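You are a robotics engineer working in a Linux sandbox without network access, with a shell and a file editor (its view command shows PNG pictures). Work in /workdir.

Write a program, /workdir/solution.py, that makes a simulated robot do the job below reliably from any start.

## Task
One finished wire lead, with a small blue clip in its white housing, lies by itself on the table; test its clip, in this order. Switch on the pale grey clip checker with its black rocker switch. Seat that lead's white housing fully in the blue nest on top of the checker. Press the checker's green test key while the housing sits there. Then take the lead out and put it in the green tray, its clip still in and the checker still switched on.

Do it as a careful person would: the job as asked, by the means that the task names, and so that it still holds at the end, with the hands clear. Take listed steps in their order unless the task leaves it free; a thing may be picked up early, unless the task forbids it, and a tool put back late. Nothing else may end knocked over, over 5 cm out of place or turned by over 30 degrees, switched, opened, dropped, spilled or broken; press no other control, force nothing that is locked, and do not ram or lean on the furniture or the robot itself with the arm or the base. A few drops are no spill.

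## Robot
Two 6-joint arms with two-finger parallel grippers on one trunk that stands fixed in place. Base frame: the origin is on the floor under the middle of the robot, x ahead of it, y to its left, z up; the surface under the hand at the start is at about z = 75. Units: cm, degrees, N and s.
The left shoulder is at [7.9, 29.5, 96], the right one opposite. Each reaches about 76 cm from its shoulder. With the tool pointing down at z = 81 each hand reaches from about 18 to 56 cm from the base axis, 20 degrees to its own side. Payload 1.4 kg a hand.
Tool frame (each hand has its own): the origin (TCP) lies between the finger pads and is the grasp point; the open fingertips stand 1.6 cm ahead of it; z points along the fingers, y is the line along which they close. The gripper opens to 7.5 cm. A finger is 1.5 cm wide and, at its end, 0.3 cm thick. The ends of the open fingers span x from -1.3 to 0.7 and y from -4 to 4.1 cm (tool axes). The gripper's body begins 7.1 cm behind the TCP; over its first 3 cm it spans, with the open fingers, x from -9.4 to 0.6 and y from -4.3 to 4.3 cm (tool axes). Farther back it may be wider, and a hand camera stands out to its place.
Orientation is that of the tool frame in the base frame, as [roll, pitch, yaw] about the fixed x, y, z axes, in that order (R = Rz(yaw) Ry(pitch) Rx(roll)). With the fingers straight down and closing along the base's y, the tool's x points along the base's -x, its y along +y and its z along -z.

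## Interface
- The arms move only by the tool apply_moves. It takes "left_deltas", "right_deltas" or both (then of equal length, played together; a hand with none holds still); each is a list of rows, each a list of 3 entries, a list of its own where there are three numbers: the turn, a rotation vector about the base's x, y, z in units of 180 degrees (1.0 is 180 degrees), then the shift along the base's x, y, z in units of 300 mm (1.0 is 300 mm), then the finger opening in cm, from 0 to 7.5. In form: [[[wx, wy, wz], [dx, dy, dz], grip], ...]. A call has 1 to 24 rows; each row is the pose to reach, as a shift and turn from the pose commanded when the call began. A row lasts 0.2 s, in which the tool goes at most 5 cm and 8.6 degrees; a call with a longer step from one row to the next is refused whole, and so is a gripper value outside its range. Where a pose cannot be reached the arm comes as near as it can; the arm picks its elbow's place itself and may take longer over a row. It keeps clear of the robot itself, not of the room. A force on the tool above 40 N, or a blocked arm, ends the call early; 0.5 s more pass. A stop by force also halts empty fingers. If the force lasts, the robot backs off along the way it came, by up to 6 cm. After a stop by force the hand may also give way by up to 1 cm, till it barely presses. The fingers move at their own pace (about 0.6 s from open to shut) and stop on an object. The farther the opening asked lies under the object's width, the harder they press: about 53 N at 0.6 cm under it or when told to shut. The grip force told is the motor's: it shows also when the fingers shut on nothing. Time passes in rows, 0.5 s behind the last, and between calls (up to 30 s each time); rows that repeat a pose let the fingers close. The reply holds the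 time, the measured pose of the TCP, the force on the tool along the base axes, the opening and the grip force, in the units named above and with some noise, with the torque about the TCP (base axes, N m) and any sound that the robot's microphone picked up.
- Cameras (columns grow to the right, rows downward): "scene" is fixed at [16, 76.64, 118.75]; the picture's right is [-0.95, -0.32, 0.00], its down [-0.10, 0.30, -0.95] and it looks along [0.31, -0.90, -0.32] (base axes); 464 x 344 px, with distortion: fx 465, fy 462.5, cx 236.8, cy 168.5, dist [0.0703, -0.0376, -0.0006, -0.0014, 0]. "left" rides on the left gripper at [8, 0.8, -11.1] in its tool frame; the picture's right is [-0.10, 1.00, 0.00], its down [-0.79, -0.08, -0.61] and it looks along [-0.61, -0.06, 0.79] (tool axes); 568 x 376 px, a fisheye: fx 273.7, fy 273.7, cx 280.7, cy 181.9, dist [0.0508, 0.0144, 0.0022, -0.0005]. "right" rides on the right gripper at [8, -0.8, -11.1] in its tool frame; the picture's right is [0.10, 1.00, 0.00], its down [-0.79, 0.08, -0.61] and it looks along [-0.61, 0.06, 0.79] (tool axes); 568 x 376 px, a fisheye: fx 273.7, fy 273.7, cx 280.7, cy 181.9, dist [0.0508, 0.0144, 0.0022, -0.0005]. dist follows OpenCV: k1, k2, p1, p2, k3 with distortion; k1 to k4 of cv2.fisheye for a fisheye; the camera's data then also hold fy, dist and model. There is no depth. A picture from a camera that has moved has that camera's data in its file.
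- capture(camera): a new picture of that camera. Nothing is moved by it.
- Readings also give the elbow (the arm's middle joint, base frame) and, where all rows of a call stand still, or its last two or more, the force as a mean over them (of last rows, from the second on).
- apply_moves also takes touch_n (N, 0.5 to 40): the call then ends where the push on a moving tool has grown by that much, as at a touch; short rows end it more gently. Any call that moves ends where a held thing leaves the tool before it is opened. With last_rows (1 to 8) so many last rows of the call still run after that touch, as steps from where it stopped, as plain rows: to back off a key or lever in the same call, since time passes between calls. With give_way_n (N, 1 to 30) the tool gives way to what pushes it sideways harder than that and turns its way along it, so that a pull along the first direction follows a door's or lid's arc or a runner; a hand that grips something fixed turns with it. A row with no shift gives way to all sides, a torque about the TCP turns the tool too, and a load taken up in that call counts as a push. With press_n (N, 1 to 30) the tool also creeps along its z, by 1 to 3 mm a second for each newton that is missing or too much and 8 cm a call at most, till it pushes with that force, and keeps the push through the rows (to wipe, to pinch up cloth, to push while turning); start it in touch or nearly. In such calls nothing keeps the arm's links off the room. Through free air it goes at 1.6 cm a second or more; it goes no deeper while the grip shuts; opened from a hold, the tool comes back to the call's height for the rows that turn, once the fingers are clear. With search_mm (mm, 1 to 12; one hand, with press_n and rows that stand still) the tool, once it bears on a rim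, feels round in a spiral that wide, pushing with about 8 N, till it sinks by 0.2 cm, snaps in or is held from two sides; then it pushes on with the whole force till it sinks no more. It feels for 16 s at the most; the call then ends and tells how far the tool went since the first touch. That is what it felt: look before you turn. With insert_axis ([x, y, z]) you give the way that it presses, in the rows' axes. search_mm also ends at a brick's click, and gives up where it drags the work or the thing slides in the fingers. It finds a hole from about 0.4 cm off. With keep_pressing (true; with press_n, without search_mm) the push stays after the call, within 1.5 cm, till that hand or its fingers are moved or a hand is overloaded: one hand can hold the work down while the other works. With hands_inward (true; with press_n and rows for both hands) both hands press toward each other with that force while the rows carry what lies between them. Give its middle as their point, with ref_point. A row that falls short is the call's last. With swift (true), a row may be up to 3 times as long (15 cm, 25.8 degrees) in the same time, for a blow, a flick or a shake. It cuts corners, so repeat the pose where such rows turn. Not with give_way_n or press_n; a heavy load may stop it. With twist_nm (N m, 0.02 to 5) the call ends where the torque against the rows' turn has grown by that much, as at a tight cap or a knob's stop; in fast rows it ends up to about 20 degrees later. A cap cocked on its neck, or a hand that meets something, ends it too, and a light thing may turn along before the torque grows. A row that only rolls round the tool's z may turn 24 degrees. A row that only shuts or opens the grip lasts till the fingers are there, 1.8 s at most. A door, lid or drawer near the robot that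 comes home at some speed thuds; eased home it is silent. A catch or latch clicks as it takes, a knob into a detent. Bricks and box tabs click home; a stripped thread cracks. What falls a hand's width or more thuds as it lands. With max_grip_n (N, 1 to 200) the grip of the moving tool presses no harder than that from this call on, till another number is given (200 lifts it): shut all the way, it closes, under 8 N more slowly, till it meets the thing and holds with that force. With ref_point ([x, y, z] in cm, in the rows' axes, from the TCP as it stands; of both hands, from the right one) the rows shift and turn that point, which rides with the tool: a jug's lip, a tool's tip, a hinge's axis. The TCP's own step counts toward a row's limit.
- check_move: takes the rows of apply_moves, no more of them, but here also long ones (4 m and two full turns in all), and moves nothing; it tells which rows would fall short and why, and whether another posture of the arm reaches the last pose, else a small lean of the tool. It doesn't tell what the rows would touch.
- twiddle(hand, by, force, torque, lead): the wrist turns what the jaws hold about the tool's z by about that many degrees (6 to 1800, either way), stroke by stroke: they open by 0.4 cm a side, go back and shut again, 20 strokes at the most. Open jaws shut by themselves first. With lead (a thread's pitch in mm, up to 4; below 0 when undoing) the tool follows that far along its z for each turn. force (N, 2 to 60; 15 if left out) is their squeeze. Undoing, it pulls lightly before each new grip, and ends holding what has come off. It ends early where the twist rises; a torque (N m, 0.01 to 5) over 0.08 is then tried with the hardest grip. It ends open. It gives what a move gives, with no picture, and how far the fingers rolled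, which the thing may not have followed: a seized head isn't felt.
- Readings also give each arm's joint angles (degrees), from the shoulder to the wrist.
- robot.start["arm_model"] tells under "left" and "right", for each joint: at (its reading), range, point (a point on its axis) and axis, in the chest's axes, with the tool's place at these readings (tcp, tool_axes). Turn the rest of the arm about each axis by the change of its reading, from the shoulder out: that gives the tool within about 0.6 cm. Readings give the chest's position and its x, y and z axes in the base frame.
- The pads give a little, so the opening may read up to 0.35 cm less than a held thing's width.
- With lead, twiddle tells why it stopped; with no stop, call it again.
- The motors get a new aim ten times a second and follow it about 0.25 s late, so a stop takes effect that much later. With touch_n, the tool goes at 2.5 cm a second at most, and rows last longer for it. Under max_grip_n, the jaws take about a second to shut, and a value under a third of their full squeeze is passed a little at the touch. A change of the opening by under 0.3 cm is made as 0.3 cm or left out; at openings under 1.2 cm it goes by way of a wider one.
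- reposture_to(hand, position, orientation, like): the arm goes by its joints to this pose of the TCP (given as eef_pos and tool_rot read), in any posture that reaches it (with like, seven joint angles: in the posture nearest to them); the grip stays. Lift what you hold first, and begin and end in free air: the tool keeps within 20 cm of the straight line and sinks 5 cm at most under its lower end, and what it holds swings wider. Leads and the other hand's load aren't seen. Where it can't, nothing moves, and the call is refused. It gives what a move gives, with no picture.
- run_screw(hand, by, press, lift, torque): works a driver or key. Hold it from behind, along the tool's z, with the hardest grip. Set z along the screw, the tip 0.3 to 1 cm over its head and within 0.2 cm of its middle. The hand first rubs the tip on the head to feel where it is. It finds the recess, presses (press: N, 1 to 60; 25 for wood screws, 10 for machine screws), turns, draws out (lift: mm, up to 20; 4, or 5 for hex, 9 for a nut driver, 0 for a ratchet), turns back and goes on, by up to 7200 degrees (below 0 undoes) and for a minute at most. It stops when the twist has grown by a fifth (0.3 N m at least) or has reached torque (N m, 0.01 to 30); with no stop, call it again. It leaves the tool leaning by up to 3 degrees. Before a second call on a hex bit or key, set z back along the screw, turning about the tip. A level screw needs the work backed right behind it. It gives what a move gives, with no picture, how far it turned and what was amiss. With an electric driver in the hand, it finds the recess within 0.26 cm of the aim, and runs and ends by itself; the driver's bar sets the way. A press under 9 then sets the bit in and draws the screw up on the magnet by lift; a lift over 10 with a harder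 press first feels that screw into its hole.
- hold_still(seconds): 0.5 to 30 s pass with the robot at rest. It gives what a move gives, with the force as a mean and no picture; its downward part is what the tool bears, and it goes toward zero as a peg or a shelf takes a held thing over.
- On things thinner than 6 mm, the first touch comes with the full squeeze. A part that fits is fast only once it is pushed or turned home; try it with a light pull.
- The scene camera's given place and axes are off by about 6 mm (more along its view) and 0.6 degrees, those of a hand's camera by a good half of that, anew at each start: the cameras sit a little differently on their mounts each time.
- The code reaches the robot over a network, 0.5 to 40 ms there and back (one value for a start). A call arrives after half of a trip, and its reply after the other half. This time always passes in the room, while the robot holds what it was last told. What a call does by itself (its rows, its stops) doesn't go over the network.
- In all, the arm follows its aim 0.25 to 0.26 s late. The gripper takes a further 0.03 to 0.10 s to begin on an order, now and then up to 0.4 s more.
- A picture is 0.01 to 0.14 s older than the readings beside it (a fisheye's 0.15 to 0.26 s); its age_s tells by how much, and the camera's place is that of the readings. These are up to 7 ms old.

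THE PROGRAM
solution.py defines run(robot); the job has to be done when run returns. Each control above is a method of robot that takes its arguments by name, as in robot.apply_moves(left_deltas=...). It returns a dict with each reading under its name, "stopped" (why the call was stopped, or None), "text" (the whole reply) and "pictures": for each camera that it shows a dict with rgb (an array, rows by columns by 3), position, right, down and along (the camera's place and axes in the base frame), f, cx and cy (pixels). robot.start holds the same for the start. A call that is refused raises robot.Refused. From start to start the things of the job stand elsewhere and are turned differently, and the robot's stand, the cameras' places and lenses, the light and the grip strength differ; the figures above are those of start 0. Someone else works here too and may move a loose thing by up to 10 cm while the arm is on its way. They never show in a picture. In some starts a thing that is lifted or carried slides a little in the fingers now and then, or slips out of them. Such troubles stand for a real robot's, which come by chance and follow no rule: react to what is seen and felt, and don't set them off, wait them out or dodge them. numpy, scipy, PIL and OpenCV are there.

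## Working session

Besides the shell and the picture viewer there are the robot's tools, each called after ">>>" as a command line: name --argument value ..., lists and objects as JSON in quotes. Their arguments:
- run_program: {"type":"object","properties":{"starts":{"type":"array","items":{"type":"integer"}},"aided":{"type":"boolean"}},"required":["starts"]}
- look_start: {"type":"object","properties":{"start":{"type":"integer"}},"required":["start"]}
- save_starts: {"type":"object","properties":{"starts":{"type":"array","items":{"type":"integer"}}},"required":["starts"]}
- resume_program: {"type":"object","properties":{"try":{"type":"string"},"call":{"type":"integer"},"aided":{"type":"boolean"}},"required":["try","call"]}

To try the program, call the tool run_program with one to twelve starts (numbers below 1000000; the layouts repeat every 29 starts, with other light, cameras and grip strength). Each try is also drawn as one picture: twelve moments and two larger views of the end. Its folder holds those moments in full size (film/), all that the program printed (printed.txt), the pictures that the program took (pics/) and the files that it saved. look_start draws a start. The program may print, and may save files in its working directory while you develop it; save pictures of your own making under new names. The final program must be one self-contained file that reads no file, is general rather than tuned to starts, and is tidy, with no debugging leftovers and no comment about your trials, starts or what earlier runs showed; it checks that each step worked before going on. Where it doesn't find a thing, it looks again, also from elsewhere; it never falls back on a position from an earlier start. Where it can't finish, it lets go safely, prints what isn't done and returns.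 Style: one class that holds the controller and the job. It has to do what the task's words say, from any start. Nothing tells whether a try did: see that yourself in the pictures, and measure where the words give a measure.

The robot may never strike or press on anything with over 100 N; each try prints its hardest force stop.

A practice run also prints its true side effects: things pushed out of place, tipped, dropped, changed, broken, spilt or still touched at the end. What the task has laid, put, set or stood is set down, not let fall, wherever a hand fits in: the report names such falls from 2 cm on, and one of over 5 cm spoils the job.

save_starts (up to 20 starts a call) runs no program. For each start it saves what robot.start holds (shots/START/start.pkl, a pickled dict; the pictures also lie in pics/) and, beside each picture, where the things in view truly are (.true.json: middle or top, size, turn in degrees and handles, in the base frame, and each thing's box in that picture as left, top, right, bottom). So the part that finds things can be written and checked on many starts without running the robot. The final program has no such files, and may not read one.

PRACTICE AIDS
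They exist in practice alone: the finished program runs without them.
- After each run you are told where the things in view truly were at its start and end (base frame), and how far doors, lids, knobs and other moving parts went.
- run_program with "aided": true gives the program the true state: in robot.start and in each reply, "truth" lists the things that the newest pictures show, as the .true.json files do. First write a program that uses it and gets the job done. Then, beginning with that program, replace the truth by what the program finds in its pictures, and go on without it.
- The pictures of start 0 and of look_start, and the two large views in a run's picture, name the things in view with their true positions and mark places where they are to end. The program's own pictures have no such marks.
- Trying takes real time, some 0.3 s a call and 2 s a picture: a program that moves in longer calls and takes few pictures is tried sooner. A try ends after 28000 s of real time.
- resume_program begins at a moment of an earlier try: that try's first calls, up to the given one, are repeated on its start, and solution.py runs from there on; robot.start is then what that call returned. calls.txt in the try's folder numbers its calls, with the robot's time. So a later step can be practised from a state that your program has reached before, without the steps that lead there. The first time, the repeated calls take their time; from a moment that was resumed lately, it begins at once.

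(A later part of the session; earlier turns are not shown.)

View /workdir/pics/v.png

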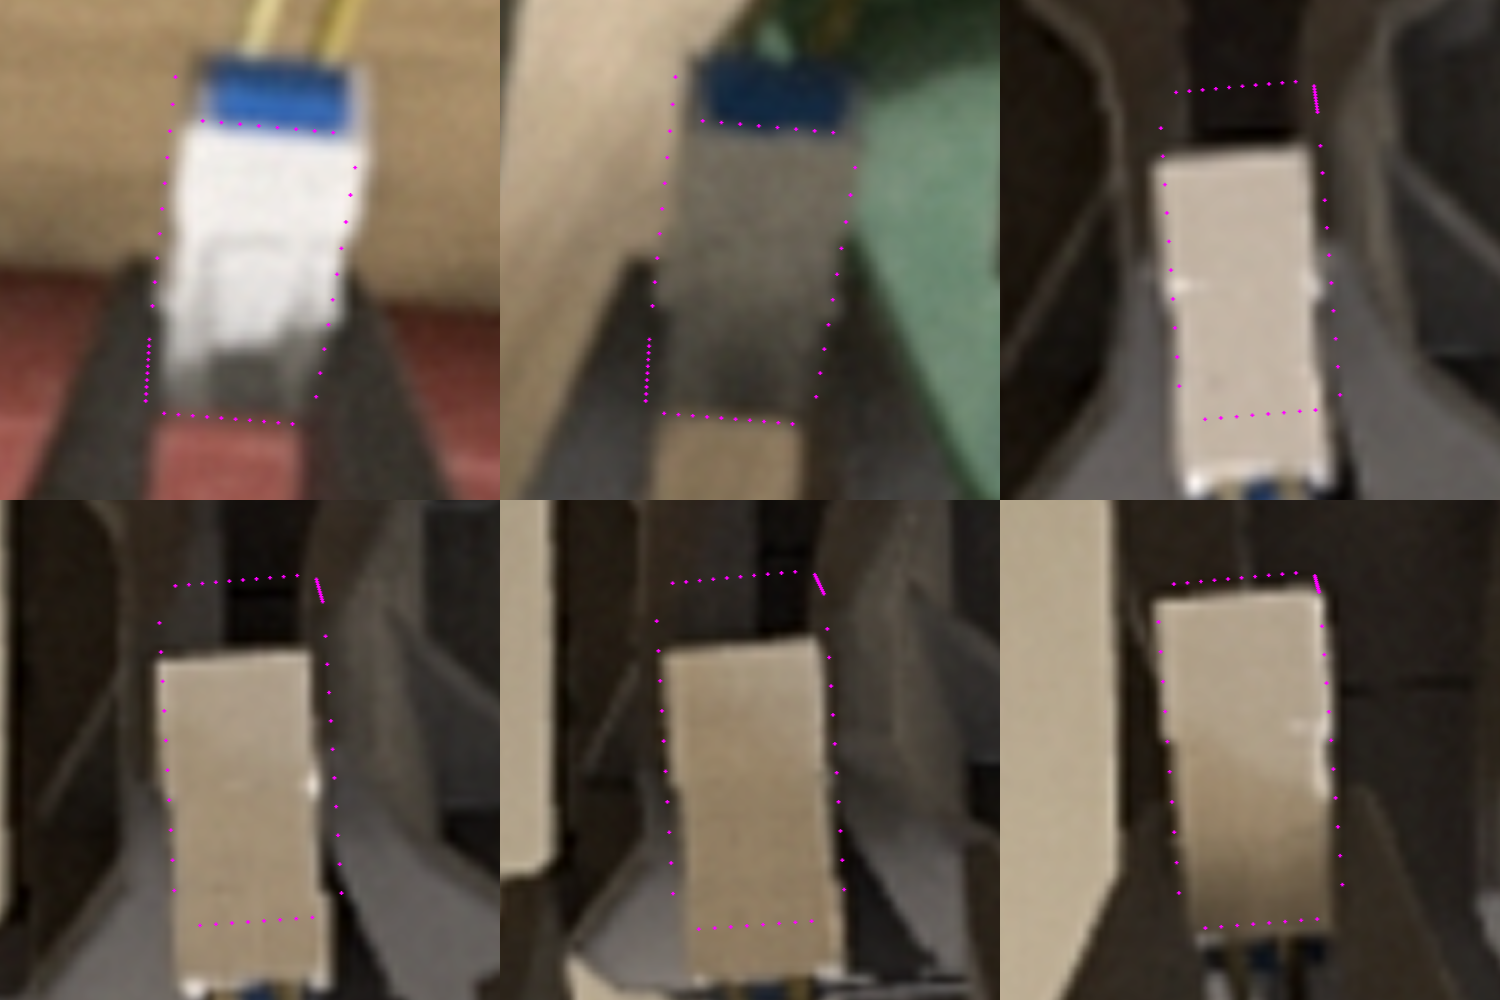

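```bash
cd /workdir && ls -la . dev && cat dev/core.py
```

```text
.:
total 112
drwxr-xr-x  7 agent agent  4096 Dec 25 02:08 .
drwxr-xr-x 22 root  root   4096 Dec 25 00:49 ..
-rw-r--r--  1 agent agent   262 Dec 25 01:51 build.py
-rw-r--r--  1 agent agent   776 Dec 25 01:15 crop.py
drwxr-xr-x  2 agent agent  4096 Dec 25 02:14 dev
-rw-r--r--  1 agent agent   476 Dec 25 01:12 dry.py
-rw-r--r--  1 agent agent   315 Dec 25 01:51 fits.py
-rw-r--r--  1 agent agent  1765 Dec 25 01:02 kin.py
-rw-r--r--  1 agent agent   660 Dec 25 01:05 mont.py
drwxr-xr-x  2 agent agent  4096 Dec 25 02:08 pics
-rw-r--r--  1 agent agent   921 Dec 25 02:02 plot.py
-rw-r--r--  1 agent agent   609 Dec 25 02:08 pv.py
drwxr-xr-x 12 agent agent  4096 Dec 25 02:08 runs
drwxr-xr-x 31 agent agent  4096 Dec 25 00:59 shots
-rw-r--r--  1 agent agent 43716 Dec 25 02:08 solution.py
drwxr-xr-x  3 agent agent  4096 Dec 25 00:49 start0
-rw-r--r--  1 agent agent   704 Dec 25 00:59 tab.py

dev:
total 56520
drwxr-xr-x 2 agent agent     4096 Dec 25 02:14 .
drwxr-xr-x 7 agent agent     4096 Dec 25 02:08 ..
-rw-r--r-- 1 agent agent      718 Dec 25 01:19 M.pkl
-rw-r--r-- 1 agent agent     7796 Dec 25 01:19 ba.py
-rw-r--r-- 1 agent agent     1985 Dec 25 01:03 base0.py
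-rw-r--r-- 1 agent agent     4313 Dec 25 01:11 base1.py
-rw-r--r-- 1 agent agent 57700098 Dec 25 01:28 cal.pkl
-rw-r--r-- 1 agent agent      772 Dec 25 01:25 cal.py
-rw-r--r-- 1 agent agent     1514 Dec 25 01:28 cal2.py
-rw-r--r-- 1 agent agent     1584 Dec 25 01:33 cal3.py
-rw-r--r-- 1 agent agent     2591 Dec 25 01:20 calq.pkl
-rw-r--r-- 1 agent agent    27911 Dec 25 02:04 core.py
-rw-r--r-- 1 agent agent     1352 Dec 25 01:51 dry.py
-rw-r--r-- 1 agent agent     1356 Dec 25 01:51 e1.py
-rw-r--r-- 1 agent agent      761 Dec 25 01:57 e2.py
-rw-r--r-- 1 agent agent     1321 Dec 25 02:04 e3.py
-rw-r--r-- 1 agent agent     1209 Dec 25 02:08 e4.py
-rw-r--r-- 1 agent agent     2770 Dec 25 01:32 fing.py
-rw-r--r-- 1 agent agent    11122 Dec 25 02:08 job.py
-rw-r--r-- 1 agent agent      897 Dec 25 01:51 replay.py
-rw-r--r-- 1 agent agent     2684 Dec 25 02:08 st17_handed.pkl
-rw-r--r-- 1 agent agent     2335 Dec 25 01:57 st17_survey.pkl
-rw-r--r-- 1 agent agent      871 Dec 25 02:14 t_a.py
-rw-r--r-- 1 agent agent      758 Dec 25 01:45 t_chk.py
-rw-r--r-- 1 agent agent      547 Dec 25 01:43 t_col.py
-rw-r--r-- 1 agent agent     1588 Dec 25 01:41 t_k.py
-rw-r--r-- 1 agent agent     1488 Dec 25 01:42 t_k2.py
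-rw-r--r-- 1 agent agent     1412 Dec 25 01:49 t_reach.py
-rw-r--r-- 1 agent agent     2215 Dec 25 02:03 t_sim.py
-rw-r--r-- 1 agent agent      846 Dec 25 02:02 t_st.py
-rw-r--r-- 1 agent agent      960 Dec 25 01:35 t_top.py
-rw-r--r-- 1 agent agent     3474 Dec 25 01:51 tail.py
-rw-r--r-- 1 agent agent     1809 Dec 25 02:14 util.py
-rw-r--r-- 1 agent agent     1138 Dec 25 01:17 v0.py
"""Tests the clip of the lone wire lead in the clip checker, then lays the lead in the green tray.

Units are cm and degrees. A pose is a 4 x 4 matrix. The housing's frame has x toward its nose and y across its
width. The checker's frame has its origin in the middle of the nest's mouth, z up and the test key toward -x.
"""
from itertools import product
from types import SimpleNamespace

import cv2
import numpy as np
from scipy.optimize import least_squares
from scipy.spatial.transform import Rotation

HANDS = ("left", "right")
TABLE = 75.0
TABLE_AREA = np.array([15, -40]), np.array([80, 40])
SEARCH_PLACES = [(x, y) for x in (60, 42) for y in (0, 18, -18)]

HOUSING = np.array([1.2, 0.55, 0.4])  # half sizes, as for all boxes below
WIRE = 12.0
TRAY = np.array([8.3, 4.25, 1.3])
NEST_HEIGHT, NEST_DEPTH, DECK = 5.7, 1.3, -1.645
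NEST, MOUTH = np.array([1.49, 1.59, -DECK / 2]), np.array([0.475, 0.615])
CASE_AT, CASE = np.array([-1.22, -3.16, (DECK - NEST_HEIGHT) / 2]), np.array([4.97, 6.46, (DECK + NEST_HEIGHT) / 2])
KEY_TOP, KEY_RADIUS = np.array([-3.9, -3.2, -0.8]), 0.8
ROCKER_AT, ROCKER, ROCKER_TILT = np.array([-3.9, 0.61, DECK]), np.array([0.684, 1.087, 0.537]), 12.0
LAMPS = {"no clip": (-1.75, -5.0, -1.57), "pass": (-0.28, -5.0, -1.57), "power": (1.19, -5.0, -1.57)}
LAMP_RADIUS = 0.3

TIP_Z, TIP_FRONT, TIP_BACK = 1.6, 0.59, -0.52  # the end of a finger, in the tool's frame
WRIST_TO_TCP, WRIST_LINK, FOREARM_BEND = np.array([4.4, 0.0, 16.63]), 7.4, 13.76
HULL = np.array([(x, y, z) for x, z in ((0.6, 1.6), (0.6, -7.1), (-9.4, -7.1)) for y in (-4.4, 4.4)]
                + [(9.5, 0, -10), (9.5, 0, -12.3)])  # corners of the open gripper and of its camera
WIDE_OPEN = 7.5
PLAY = np.array([0.2, 0.9, 0.45, 0.45, 0.35, 0.3])  # degrees by which friction holds each joint short of its aim
JOINTS = [0, 1, 3, 4, 5, 6]  # the third of the seven readings belongs to no joint
X, Y, Z = np.eye(3)


# ---------------------------------------------------------------- geometry

def unit(v):
    return v / np.linalg.norm(v, axis=-1, keepdims=True)


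def turn(axis, degrees):
    """The rotation matrix about the x (0), y (1) or z (2) axis."""
    c, s = np.cos(np.radians(degrees)), np.sin(np.radians(degrees))
    i, j = (axis + 1) % 3, (axis + 2) % 3
    matrix = np.eye(3)
    matrix[i, i], matrix[i, j], matrix[j, i], matrix[j, j] = c, -s, s, c
    return matrix


def pose(position=(0, 0, 0), rotation=np.eye(3)):
    matrix = np.eye(4)
    matrix[:3, :3], matrix[:3, 3] = rotation, position
    return matrix


def inverse(frame):
    return pose(-frame[:3, 3] @ frame[:3, :3], frame[:3, :3].T)


def place(frame, points):
    return np.asarray(points, float) @ frame[:3, :3].T + frame[:3, 3]


def shifted(frame, shift):
    return pose(frame[:3, 3] + shift, frame[:3, :3])


def nudged(frame, step):
    """The frame after a shift (step[:3]) and a turn (step[3:]) along its own axes."""
    return frame @ pose(step[:3], cv2.Rodrigues(np.radians(step[3:]))[0])


def difference(frame, other):
    """The step that nudges one frame into the other."""
    between = inverse(frame) @ other
    return np.r_[between[:3, 3], Rotation.from_matrix(between[:3, :3]).as_rotvec(degrees=True)]


def heading(vector):
    return np.degrees(np.arctan2(vector[1], vector[0]))


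def angle(a, b):
    return np.degrees(np.arccos(np.clip(unit(a) @ unit(b), -1, 1)))


def facing(tilt, yaw):
    """The tool's rotation when it is raised from straight down by tilt, toward yaw, its camera underneath."""
    return turn(2, yaw) @ turn(1, 180 - tilt)


# ---------------------------------------------------------------- kinematics

def read_arm(start, hand):
    """An arm's build and state. Its offsets, shift and mount stand for the errors of its readings."""
    model = start["arm_model"][hand]
    points = np.array(model["point"]) + start["chest position"]
    arm = SimpleNamespace(
        name=hand, side=1 if hand == "left" else -1, base=np.r_[points[0, :2], points[1, 2]],
        shoulder=np.linalg.norm(points[1, :2] - points[0, :2]), upper=np.linalg.norm(points[3] - points[1]),
        fore=np.linalg.norm(points[4] - points[3]), limits=np.array(model["range"])[JOINTS],
        offsets=np.zeros(6), shift=np.zeros(3), mount=read_mount(start, hand), mount_share=0.0,
        opening=start[hand + "_gripper_width"], grip=WIDE_OPEN)
    arm.q = arm.aim = read_joints(arm, start)
    return arm


def forward(arm, q):
    pitches = np.radians([q[1], q[1] + q[2] - FOREARM_BEND, q[1] + q[2] + q[3]])
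    links = np.array([arm.upper, arm.fore, WRIST_LINK])
    swing = turn(2, -arm.side * q[0])
    wrist = swing @ [arm.shoulder + links @ np.sin(pitches), 0, links @ np.cos(pitches)]
    rotation = swing @ turn(1, q[1] + q[2] + q[3]) @ turn(0, arm.side * (90 - q[4])) @ turn(2, -arm.side * q[5])
    return pose(arm.base + wrist + rotation @ WRIST_TO_TCP, rotation)


def backward(arm, tool):
    """The joint angles for a pose of the tool; NaN where the arm is too short."""
    wrist = place(tool, -WRIST_TO_TCP) - arm.base
    swing = heading(wrist)
    m = turn(2, -swing) @ tool[:3, :3]
    pitch = np.arctan2(m[0, 2], m[2, 2]) % (2 * np.pi)
    lean, roll = np.degrees([np.arcsin(np.clip(-m[1, 2], -1, 1)), np.arctan2(m[1, 0], m[1, 1])])
    out = np.hypot(*wrist[:2]) - arm.shoulder - WRIST_LINK * np.sin(pitch)
    up = wrist[2] - WRIST_LINK * np.cos(pitch)
    cosine = (out ** 2 + up ** 2 - arm.upper ** 2 - arm.fore ** 2) / (2 * arm.upper * arm.fore)
    if abs(cosine) > 1:
        return np.full(6, np.nan)
    bend = np.arccos(cosine)
    shoulder = np.degrees(np.arctan2(out, up) - np.arctan2(arm.fore * np.sin(bend), arm.upper + arm.fore * cosine))
    elbow = np.degrees(bend) + FOREARM_BEND
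    return np.array([-arm.side * swing, shoulder, elbow, np.degrees(pitch) - shoulder - elbow,
                     90 - arm.side * lean, -arm.side * roll])


def tool_pose(arm, q):
    """Where the tool truly is at these readings."""
    return shifted(forward(arm, q + arm.offsets), arm.shift)


def joints_for(arm, tool):
    return backward(arm, shifted(tool, -arm.shift)) - arm.offsets


def jacobian(arm, q, point=(0, 0, 0)):
    """Shift of a point of the tool and turn of the tool, along the base's axes, for a degree of each joint."""
    tool = forward(arm, q) @ pose(point)
    steps = np.array([difference(tool, forward(arm, q + 0.01 * joint) @ pose(point)) for joint in np.eye(6)]) / 0.01
    return np.kron(np.eye(2), tool[:3, :3]) @ steps.T


def read_joints(arm, reply):
    """The joint angles, which are read to a tenth of a degree, made finer by the reading of the tool's place."""
    q = np.array(reply[arm.name + "_joint angles"])[JOINTS]
    slopes = jacobian(arm, q)[:3]
    miss = reply[arm.name + "_eef_pos"] - forward(arm, q)[:3, 3]
    return q + slopes.T @ np.linalg.solve(slopes @ slopes.T + 0.2 * np.eye(3), miss)


def lowest(tool):
    return place(tool, HULL)[:, 2].min()


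def joint_room(arm, q):
    """Degrees left to the nearest joint limit or to a stretched elbow; below zero where q cannot be taken."""
    if np.isnan(q).any():
        return -1.0
    return min((q - arm.limits[:, 0]).min(), (arm.limits[:, 1] - q).min(), (q[2] - FOREARM_BEND - 14) / 2)


# ---------------------------------------------------------------- cameras

def read_tool(reply, hand):
    return pose(reply[hand + "_eef_pos"], Rotation.from_euler("xyz", reply[hand + "_tool_rot"], degrees=True).as_matrix())


def read_mount(start, hand):
    """The pose of a hand's camera on its gripper, as the robot gives it."""
    picture = start["pictures"][hand]
    u, _, w = np.linalg.svd(np.array([picture["right"], picture["down"], picture["along"]], float).T)
    return inverse(read_tool(start, hand)) @ pose(picture["position"], u @ w)


def read_view(picture, arm):
    """A hand camera's picture in linear and in log light, with its lens and the arm's state when it was taken."""
    linear = (np.asarray(picture["rgb"], np.float32) / 255) ** 2.2
    return SimpleNamespace(
        linear=linear, log=np.log(cv2.GaussianBlur(linear, (0, 0), 0.8) + 0.004), size=np.array(linear.shape[1::-1]),
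        focal=np.array([picture["f"], picture.get("fy", picture["f"])]), middle=np.array([picture["cx"], picture["cy"]]),
        lens=np.r_[np.asarray(picture["dist"], float)[::-1], 1.0], arm=arm, q=arm.q, opening=arm.opening)


def camera_pose(view):
    return tool_pose(view.arm, view.q) @ view.arm.mount


def project(view, points):
    """Pixels of points in the camera's frame."""
    radius = np.hypot(points[..., 0], points[..., 1]) + 1e-9
    theta = np.arctan2(radius, points[..., 2])
    scale = theta * np.polyval(view.lens, np.minimum(theta, 1.6) ** 2) / radius
    return points[..., :2] * scale[..., None] * view.focal + view.middle


def in_picture(view, pixels, margin=3):
    return np.all((pixels >= margin) & (pixels < view.size - margin), axis=-1)


def sample(image, pixels, how=cv2.INTER_LINEAR):
    return cv2.remap(image, pixels.astype(np.float32), None, how, borderMode=cv2.BORDER_REPLICATE)


def gripper_mask(view):
    """Where the camera's own gripper covers the picture."""
    mask = np.zeros(view.size[::-1], np.uint8)
    half, to_camera = view.opening / 2, inverse(view.arm.mount)
    pieces = [[(x, y, z) for x in (-9, 1.2) for y in (-5.5, 0, 5.5) for z in (-6.0, -9)]]
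    for side in (-1, 1):
        pieces.append([(x, side * (half + out), z) for x, out, z in (
            (0.7, -0.1, 1.7), (0.7, 0.45, 1.7), (-0.6, -0.1, 1.7), (-4.5, -0.1, -2.5), (-8, -0.1, -6),
            (0.8, -0.1, -6), (0.8, 2.2, -6))])
    for piece in pieces:
        cv2.fillConvexPoly(mask, cv2.convexHull(project(view, place(to_camera, piece)).round().astype(np.int32)), 1)
    mask[int(project(view, place(to_camera, [0, 0, -6.5]))[1]):] = 1
    return mask


def top_view(view, height, low, high, step):
    """The picture laid on a level plane: its points, their log colours and which of them the camera sees."""
    xs, ys = np.arange(low[0], high[0], step), np.arange(low[1], high[1], step)
    points = np.stack(np.broadcast_arrays(xs[None], ys[:, None], height), -1)
    pixels = project(view, place(inverse(camera_pose(view)), points))
    seen = in_picture(view, pixels) & (sample(gripper_mask(view), pixels, cv2.INTER_NEAREST) == 0)
    return points, sample(view.log, pixels), seen


# ---------------------------------------------------------------- outlines
# An outline is what an eye sees of a thing's edges, in the thing's frame: an array of rows that hold a point, the
# outward direction there, and the mix of red, green and blue that grows in that direction.

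def outline(points, outward, mix):
    points = np.reshape(points, (-1, 3))
    return np.hstack([points, np.reshape(outward, (-1, 3)), np.tile(np.asarray(mix, float), (len(points), 1))])


def edge_outline(eye, start, end, inside, mix, count, span=(0.15, 0.85)):
    start, end = np.asarray(start, float), np.asarray(end, float)
    points = start + np.linspace(*span, count)[:, None] * (end - start)
    outward = unit(np.cross(end - start, points - eye))
    return outline(points, outward * np.sign(((points - inside) * outward).sum(1))[:, None], mix)


def box_outline(eye, frame, half, bevel, mix, count, standing=False):
    """The silhouette of a box with rounded edges; a standing box has sharp edges at its foot."""
    eye, parts = place(inverse(frame), eye), [np.zeros((0, 9))]
    for along, sign_a, sign_b in product(range(3), (-1, 1), (-1, 1)):
        a, b = (along + 1) % 3, (along + 2) % 3
        if (sign_a * eye[a] > half[a]) == (sign_b * eye[b] > half[b]):
            continue
        corner = np.zeros(3)
        corner[[a, b]] = sign_a, sign_b
        radius = 0 if standing and corner[2] < 0 else bevel
        middle, reach = corner * (half - radius), np.eye(3)[along] * (half[along] - bevel)
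        part = edge_outline(eye, middle - reach, middle + reach, middle - corner, mix, count, (0.1, 0.9))
        parts.append(outline(place(frame, part[:, :3] + radius * part[:, 3:6]), part[:, 3:6] @ frame[:3, :3].T, mix))
    return np.vstack(parts)


def face_outline(eye, half, height, mix, counts):
< truncated lines 333-346 >
...dial + (Z if bevel else -Z))).sum(1))[:, None]
        parts.append(outline(points + bevel * outward, outward, (1, 0, 0)))
    return np.vstack(parts)


def lamp_outline(eye, middle):
    across = unit(np.cross(middle - eye, Z))
    around = np.linspace(0, 2 * np.pi, 8, endpoint=False)[:, None]
    outward = np.cos(around) * across + np.sin(around) * np.cross(unit(middle - eye), across)
    return outline(middle + LAMP_RADIUS * outward, outward, (0, 0, 1))


def behind_box(eye, points, frame, half):
    """Which points a box hides from the eye."""
    eye, points = place(inverse(frame), eye), place(inverse(frame), points)
    way = points - eye + 1e-9
    first, second = (-half - eye) / way, (half - eye) / way
    enter = np.minimum(first, second).max(1)
    return (enter < np.maximum(first, second).min(1)) & (enter < 0.995)


def checker_outline(eye, switched_on):
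    rocker = pose(ROCKER_AT, turn(0, ROCKER_TILT if switched_on else -ROCKER_TILT))
    nest = pose((0, 0, DECK / 2))
    case = box_outline(eye, pose(CASE_AT), CASE, 0.47, (0, 0, -1), 14)
    parts = [np.vstack([box_outline(eye, nest, NEST, 0.04, (1, 0, 0), 8, standing=True),
                        face_outline(eye, MOUTH, 0, (0, 0.5, 0.5), (5, 5))[:20 if eye[2] > 3 else 0]]),
             key_outline(eye), box_outline(eye, rocker, ROCKER, 0.12, (0.3, 0.4, 0.3), 5),
             np.vstack([lamp_outline(eye, np.array(middle)) for middle in LAMPS.values()])]
    parts = [part[part[:, 2] > DECK - 0.02] for part in parts] + [case[case[:, 2] > 0.5 - NEST_HEIGHT]]
    solids = [(nest, NEST + 0.1), (pose(KEY_TOP - 0.45 * Z), np.array([0.8, 0.8, 0.55])), (rocker, ROCKER + 0.1)]
    for i, (frame, half) in enumerate(solids):
        parts = [part if k == i else part[~behind_box(eye, part[:, :3], frame, half)] for k, part in enumerate(parts)]
    return np.vstack(parts)


def finger_outline(eye, opening):
    parts, mix = [], (0.3, 0.4, 0.3)
    for side in (-1, 1):
        y = side * opening / 2
        front, back, outer = (TIP_FRONT, y, TIP_Z), (TIP_BACK, y, TIP_Z), (TIP_FRONT, y + side * 0.3, TIP_Z)
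        inside = np.array([0, y + side * 0.4, 0])
        parts += [edge_outline(eye, front, outer, inside, mix, 3, (0.35, 0.65)),
                  edge_outline(eye, front, back, inside, mix, 4, (0.3, 0.8)),
                  edge_outline(eye, back, (TIP_BACK - 1.32, y, 0.1), inside, mix, 6, (0.2, 1.0)),
                  edge_outline(eye, outer, (TIP_FRONT + 0.05, y + side * 0.747, -1.2), inside, mix, 8, (0.15, 0.9))]
    return np.vstack(parts)


def draw_outline(view, in_camera, edges, masked):
    """The edges of an outline that are in the picture, with their pixels and their outward directions there."""
    pixels = project(view, place(in_camera, edges[:, :3]))
    normals = unit(project(view, place(in_camera, edges[:, :3] + 0.02 * edges[:, 3:6])) - pixels)
    keep = in_picture(view, pixels)
    if masked and len(edges):
        keep &= sample(gripper_mask(view), pixels[None], cv2.INTER_NEAREST)[0] == 0
    return edges[keep], pixels[keep], normals[keep]


def match_outline(view, guess, shape, reach, depths=(0,), yaws=(0,), masked=True):
    """Slides an outline over the picture; gives the thing's pose in the camera where the contrast fits best."""
    best, stride = (-np.inf, guess), 1 if reach <= 12 else 2
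    shifts = np.array(list(product(range(-reach, reach + 1, stride), repeat=2)))
    for depth, yaw in product(depths, yaws):
        trial = shifted(guess, depth * unit(guess[:3, 3])) @ pose(rotation=turn(2, yaw))
        edges, pixels, normals = draw_outline(view, trial, shape(inverse(trial)[:3, 3]), masked)
        if len(edges) < 8:
            continue
        spots = pixels + shifts[:, None]
        rise = ((sample(view.log, spots + 1.5 * normals) - sample(view.log, spots - 1.5 * normals)) * edges[:, 6:]).sum(2)
        scores = np.clip(rise, -0.4, 0.6).mean(1)
        if scores.max() > best[0]:
            near = project(view, trial[:3, 3] + 0.01 * np.eye(3)) - project(view, trial[:3, 3])
            best = scores.max(), shifted(trial, 0.01 * np.linalg.pinv(near.T) @ shifts[scores.argmax()])
    return best[1]


def find_edges(view, edges, pixels, normals, reach):
    """Along each normal, the offset of the steepest rise, and whether there is a clear one."""
    steps = np.arange(-reach - 1, reach + 1.01, 0.25)
    line = pixels[:, None] + steps[:, None] * normals[:, None]
    colours = sum(sample(view.linear, line + k * (normals[:, ::-1] * (1, -1))[:, None], cv2.INTER_CUBIC) for k in (-1, 0, 1))
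    profile = (colours * edges[:, None, 6:]).sum(2)
    rise = profile[:, 4:] - profile[:, :-4]
    rows, peak = np.arange(len(edges)), rise[:, 2:-2].argmax(1) + 2
    before, top, after = rise[rows, peak - 2], rise[rows, peak], rise[rows, peak + 2]
    offsets = steps[peak + 2] + 0.25 * (after - before) / np.maximum(2 * top - before - after, 1e-6)
    return offsets, (top >= np.maximum(before, after)) & (top > 0.05 * np.abs(profile).mean(1) + 0.002)


def fit_outline(sights, guess, spread, reaches, prior=None, masked=True):
    """Fits a thing's pose to its edges in one or more pictures.

    Each sight holds a view, the pose of the common frame in its camera, and the thing's outline as a function of the
    eye. spread says how far the pose may lie from the prior. Gives the pose, its covariance and the share of the
    outline that was found."""
    frame, prior, stiffness = guess, guess if prior is None else prior, np.diag(1 / np.square(spread))
    information, share = stiffness, 0.0
    for reach in reaches:
        found, total = [], 0
        for view, to_camera, shape in sights:
            in_camera = to_camera @ frame
            edges, pixels, normals = draw_outline(view, in_camera, shape(inverse(in_camera)[:3, 3]), masked)
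            if len(edges):
                offsets, clear = find_edges(view, edges, pixels, normals, reach)
                found.append((view, to_camera, edges[clear, :3], (pixels + offsets[:, None] * normals)[clear], normals[clear]))
                total += len(edges)
        if total < 8:
            break

        def misses(trial):
            return np.concatenate([((project(view, place(to_camera @ trial, points)) - targets) * normals).sum(1)
                                   for view, to_camera, points, targets, normals in found])

        for _ in range(3):
            miss = misses(frame)
            slopes = np.array([misses(nudged(frame, 1e-3 * axis)) - miss for axis in np.eye(6)]) / 1e-3
            weights = (1 + (miss / (0.35 * reach)) ** 2) ** -2 / 0.5 ** 2
            information = (slopes * weights) @ slopes.T + stiffness
            frame = nudged(frame, np.linalg.solve(information, stiffness @ difference(frame, prior) - slopes @ (weights * miss)))
        share = np.sum(np.abs(misses(frame)) < 0.7) / total
    return SimpleNamespace(pose=frame, covariance=np.linalg.inv(information), share=share)


def fit_mount(view, mount):
    """Where the camera truly sits on its gripper, from the fingertips in its picture."""
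    def shape(eye):
        return finger_outline(eye, view.opening)

    rough = match_outline(view, inverse(mount), shape, 20, depths=(-0.8, -0.4, 0, 0.4, 0.8), masked=False)
    fit = fit_outline([(view, np.eye(4), shape)], rough, [0.5] * 3 + [0.01, 0.01, 0.2], (3, 2, 1.5), masked=False)
    return inverse(fit.pose), fit.share


# ---------------------------------------------------------------- finding things

def grid(xs, ys):
    return np.array(list(product(xs, ys)), float)


def match_pattern(view, height, area, step, contrasts, yaws):
    """Scores a pattern at every place of a level plane; gives the places, the best scores and their yaws.

    A contrast holds points inside, points outside, and the mix of log colours by which they differ by about 1. The
    weakest contrast counts."""
    points, colours, seen = top_view(view, height, *area, step)
    pad = int(max(np.linalg.norm(np.vstack(c[:2]), axis=1).max() for c in contrasts) / step) + 2
    maps = [np.pad(np.where(seen, colours @ np.float32(mix), np.nan), pad, constant_values=np.nan) for *_, mix in contrasts]
    best, best_yaw = np.zeros(seen.shape), np.zeros(seen.shape)
    for yaw in yaws:
        def mean(image, spots):
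            cells = pad + np.rint(spots @ turn(2, yaw)[:2, :2].T / step).astype(int)
            return sum(image[row:row + seen.shape[0], col:col + seen.shape[1]] for col, row in cells) / len(spots)

        score = np.min([mean(image, inside) - mean(image, outside) for image, (inside, outside, _) in zip(maps, contrasts)], 0)
        best_yaw[score > best] = yaw
        best = np.fmax(best, score)
    return points, best, best_yaw


def peaks(points, scores, yaws, least, apart, count):
    """The level poses at the highest scores."""
    scores = scores.copy()
    for _ in range(count):
        at = np.unravel_index(scores.argmax(), scores.shape)
        if scores[at] < least:
            return
        scores[np.linalg.norm(points - points[at], axis=2) < apart] = 0
        yield pose(points[at], turn(2, yaws[at]))


def around(point, reach):
    return point[:2] - reach, point[:2] + reach


def fit_checker(view, guess, switched_on, rough):
    """The checker's pose in the camera, from a rough or a close guess in the base frame; None if it isn't there."""
    def shape(eye):
        return checker_outline(eye, switched_on)

    start = inverse(camera_pose(view)) @ guess
    depths = np.linalg.norm(start[:3, 3]) * np.array((-0.08, -0.04, 0, 0.04, 0.08) if rough else (-0.02, 0, 0.02))
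    start = match_outline(view, start, shape, 18 if rough else 10, depths, range(-20, 21, 5) if rough else (0,))
    fit = fit_outline([(view, np.eye(4), shape)], start, [2] * 3 + [5] * 3, (4, 3, 2, 1.5))
    return fit if fit.share > 0.6 else None


def spot_checker(view, area):
    """Rough poses at which a green key and a blue nest stand on a pale deck."""
    key, nest = grid([KEY_TOP[0]], [KEY_TOP[1]]), grid((-0.8, 0.8), (-0.8, 0.8))
    deck = np.array([(-3.9, -1.5), (-3.9, -4.9), (-1.9, -3.2), (0.5, -3.4), (-4.5, -7)])
    contrasts = [(key, deck, (-0.8, 0.8, 0)), (nest, deck, (-1, 0, 1)), (deck, nest, (0.7, 0, 0))]
    found = match_pattern(view, TABLE + NEST_HEIGHT - 0.7, area, 0.3, contrasts, range(0, 360, 10))
    return [shifted(spot, 0.7 * Z) for spot in peaks(*found, 0.4, 3, 3)]


def spot_housings(view, area, height):
    """Rough poses of white housings that lie by themselves; their noses may point either way."""
    body = grid((-0.7, 0, 0.7), [0])
    beside = [grid((-0.7, 0, 0.7), [y]) for y in (-1.3, 1.3)] + [grid([x], (-0.4, 0.4)) for x in (-2.1, 2.1)]
    contrasts = [(body, side, (0, 0, 1)) for side in beside] + [(body, np.vstack(beside[:2]), (-1, 0.5, 1))]
    points, scores, yaws = match_pattern(view, height, area, 0.15, contrasts, range(0, 180, 10))
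    _, colours, seen = top_view(view, height, *area, 0.15)
    blue, tint = colours[..., 2], colours[..., 2] - colours[..., 0]
    for spot in peaks(points, scores, yaws, 0.4, 2, 6):
        distance = np.linalg.norm(points - spot[:3, 3], axis=2)
        own = distance < 0.4
        white = seen & (blue > blue[own].mean() - 0.5) & (abs(tint - tint[own].mean()) < 0.3)
        if white[(distance > 2.2) & (distance < 4)].mean() < 0.03:
            yield spot


def housing_outline(eye):
    """The housing's silhouette; at the rear, where the clip stands out, the edge of the face that is seen."""
    mix, face = (-0.2, -0.4, -0.4), np.sign(eye[2]) * HOUSING[2]
    edges = box_outline(eye, np.eye(4), HOUSING, 0.02, mix, 10)
    rear = edge_outline(eye, (-HOUSING[0], -HOUSING[1], face), (-HOUSING[0], HOUSING[1], face), face * Z, mix, 8)
    return np.vstack([edges[edges[:, 0] > 0.05 - HOUSING[0]], rear])


def fit_lying_housing(view, guess):
    """The pose of a housing that lies near the guess, its nose away from the blue clip; None if there is none."""
    to_camera = inverse(camera_pose(view))
    start = match_outline(view, to_camera @ guess, housing_outline, 8, yaws=range(-20, 21, 5))
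    start = camera_pose(view) @ start
    start[2, 3] = guess[2, 3]
    fit = fit_outline([(view, to_camera, housing_outline)], start, [1, 1, 0.1, 0.5, 0.5, 15], (3, 2, 1.5))
    ends = [sample(view.log, project(view, place(to_camera @ fit.pose, [[(x, y, 0.3) for y in (-0.2, 0, 0.2)]])))[0]
            @ (-1, 0, 1) for x in (-1.35, 1.35)]
    clip = ends[0].mean() - ends[1].mean()
    if fit.share < 0.35 or abs(clip) < 0.3:
        return None
    return pose(fit.pose[:3, 3], turn(2, heading(fit.pose[:3, 0]) + (0 if clip > 0 else 180)))


def tray_outline(eye):
    return box_outline(eye, np.eye(4), TRAY, 0.1, (1, -1, 0), 12)


def find_tray(view, area):
    """The pose of the green tray's middle; None if it isn't wholly in view."""
    long, short = (-6, -2, 2, 6), (-2.5, 0, 2.5)
    walls = [(grid([7.2 * side], short), grid([10 * side], short), (-1, 1, 0)) for side in (-1, 1)]
    walls += [(grid(long, [3.2 * side]), grid(long, [6 * side]), (-1, 1, 0)) for side in (-1, 1)]
    to_camera = inverse(camera_pose(view))
    for spot in peaks(*match_pattern(view, TABLE + TRAY[2], area, 0.3, walls, range(0, 180, 4)), 0.5, 5, 2):
        start = camera_pose(view) @ match_outline(view, to_camera @ spot, tray_outline, 10, yaws=range(-8, 9, 2))
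        start[2, 3] = spot[2, 3]
        fit = fit_outline([(view, to_camera, tray_outline)], start, [2, 2, 0.1, 0.3, 0.3, 10], (6, 4, 3))
        if fit.share > 0.25:
            return pose(fit.pose[:3, 3], turn(2, heading(fit.pose[:3, 0])))
    return None


# ---------------------------------------------------------------- grips, as poses of the tool on the housing

SEATED = pose((0, 0, HOUSING[0] - NEST_DEPTH), turn(1, 90))  # in the checker's frame: nose down, latch at its mark


def grip_at(corner, rotation):
    """The tool's pose with the front corner of its fingertips at a point."""
    return pose(corner - rotation @ (TIP_FRONT, 0, TIP_Z), rotation)


def nose_grip(tilt):
    """On the nose half, from the latch's side."""
    return grip_at((0.2 + 0.65 * np.tan(np.radians(tilt)), 0, -HOUSING[2]), facing(tilt, 0))


def rear_grip(tilt):
    """On the rear end, from the side opposite the latch; with the nose down the tool is raised by tilt."""
    return grip_at((-0.3, 0, 0.25), turn(1, -90) @ facing(tilt, 0))


def centred(held):
    """A housing's pose in the tool's frame once the fingers have squared it between them."""
    nose = unit(held[:3, 0] * (1, 0, 1))
    across = Y * np.sign(held[1, 1])
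    return pose(held[:3, 3] * (1, 0, 1), np.c_[nose, across, np.cross(nose, across)])


def viewpoint(arm, target, distance, slant, yaw, roll=0):
    """The tool's pose from which its camera sees a point clear of the fingers; slant counts from straight down."""
    sight = facing(slant, yaw) @ turn(2, roll)
    rotation = sight @ turn(1, 17)
    return pose(target - distance * sight[:, 2] - rotation @ arm.mount[:3, 3], rotation)
```

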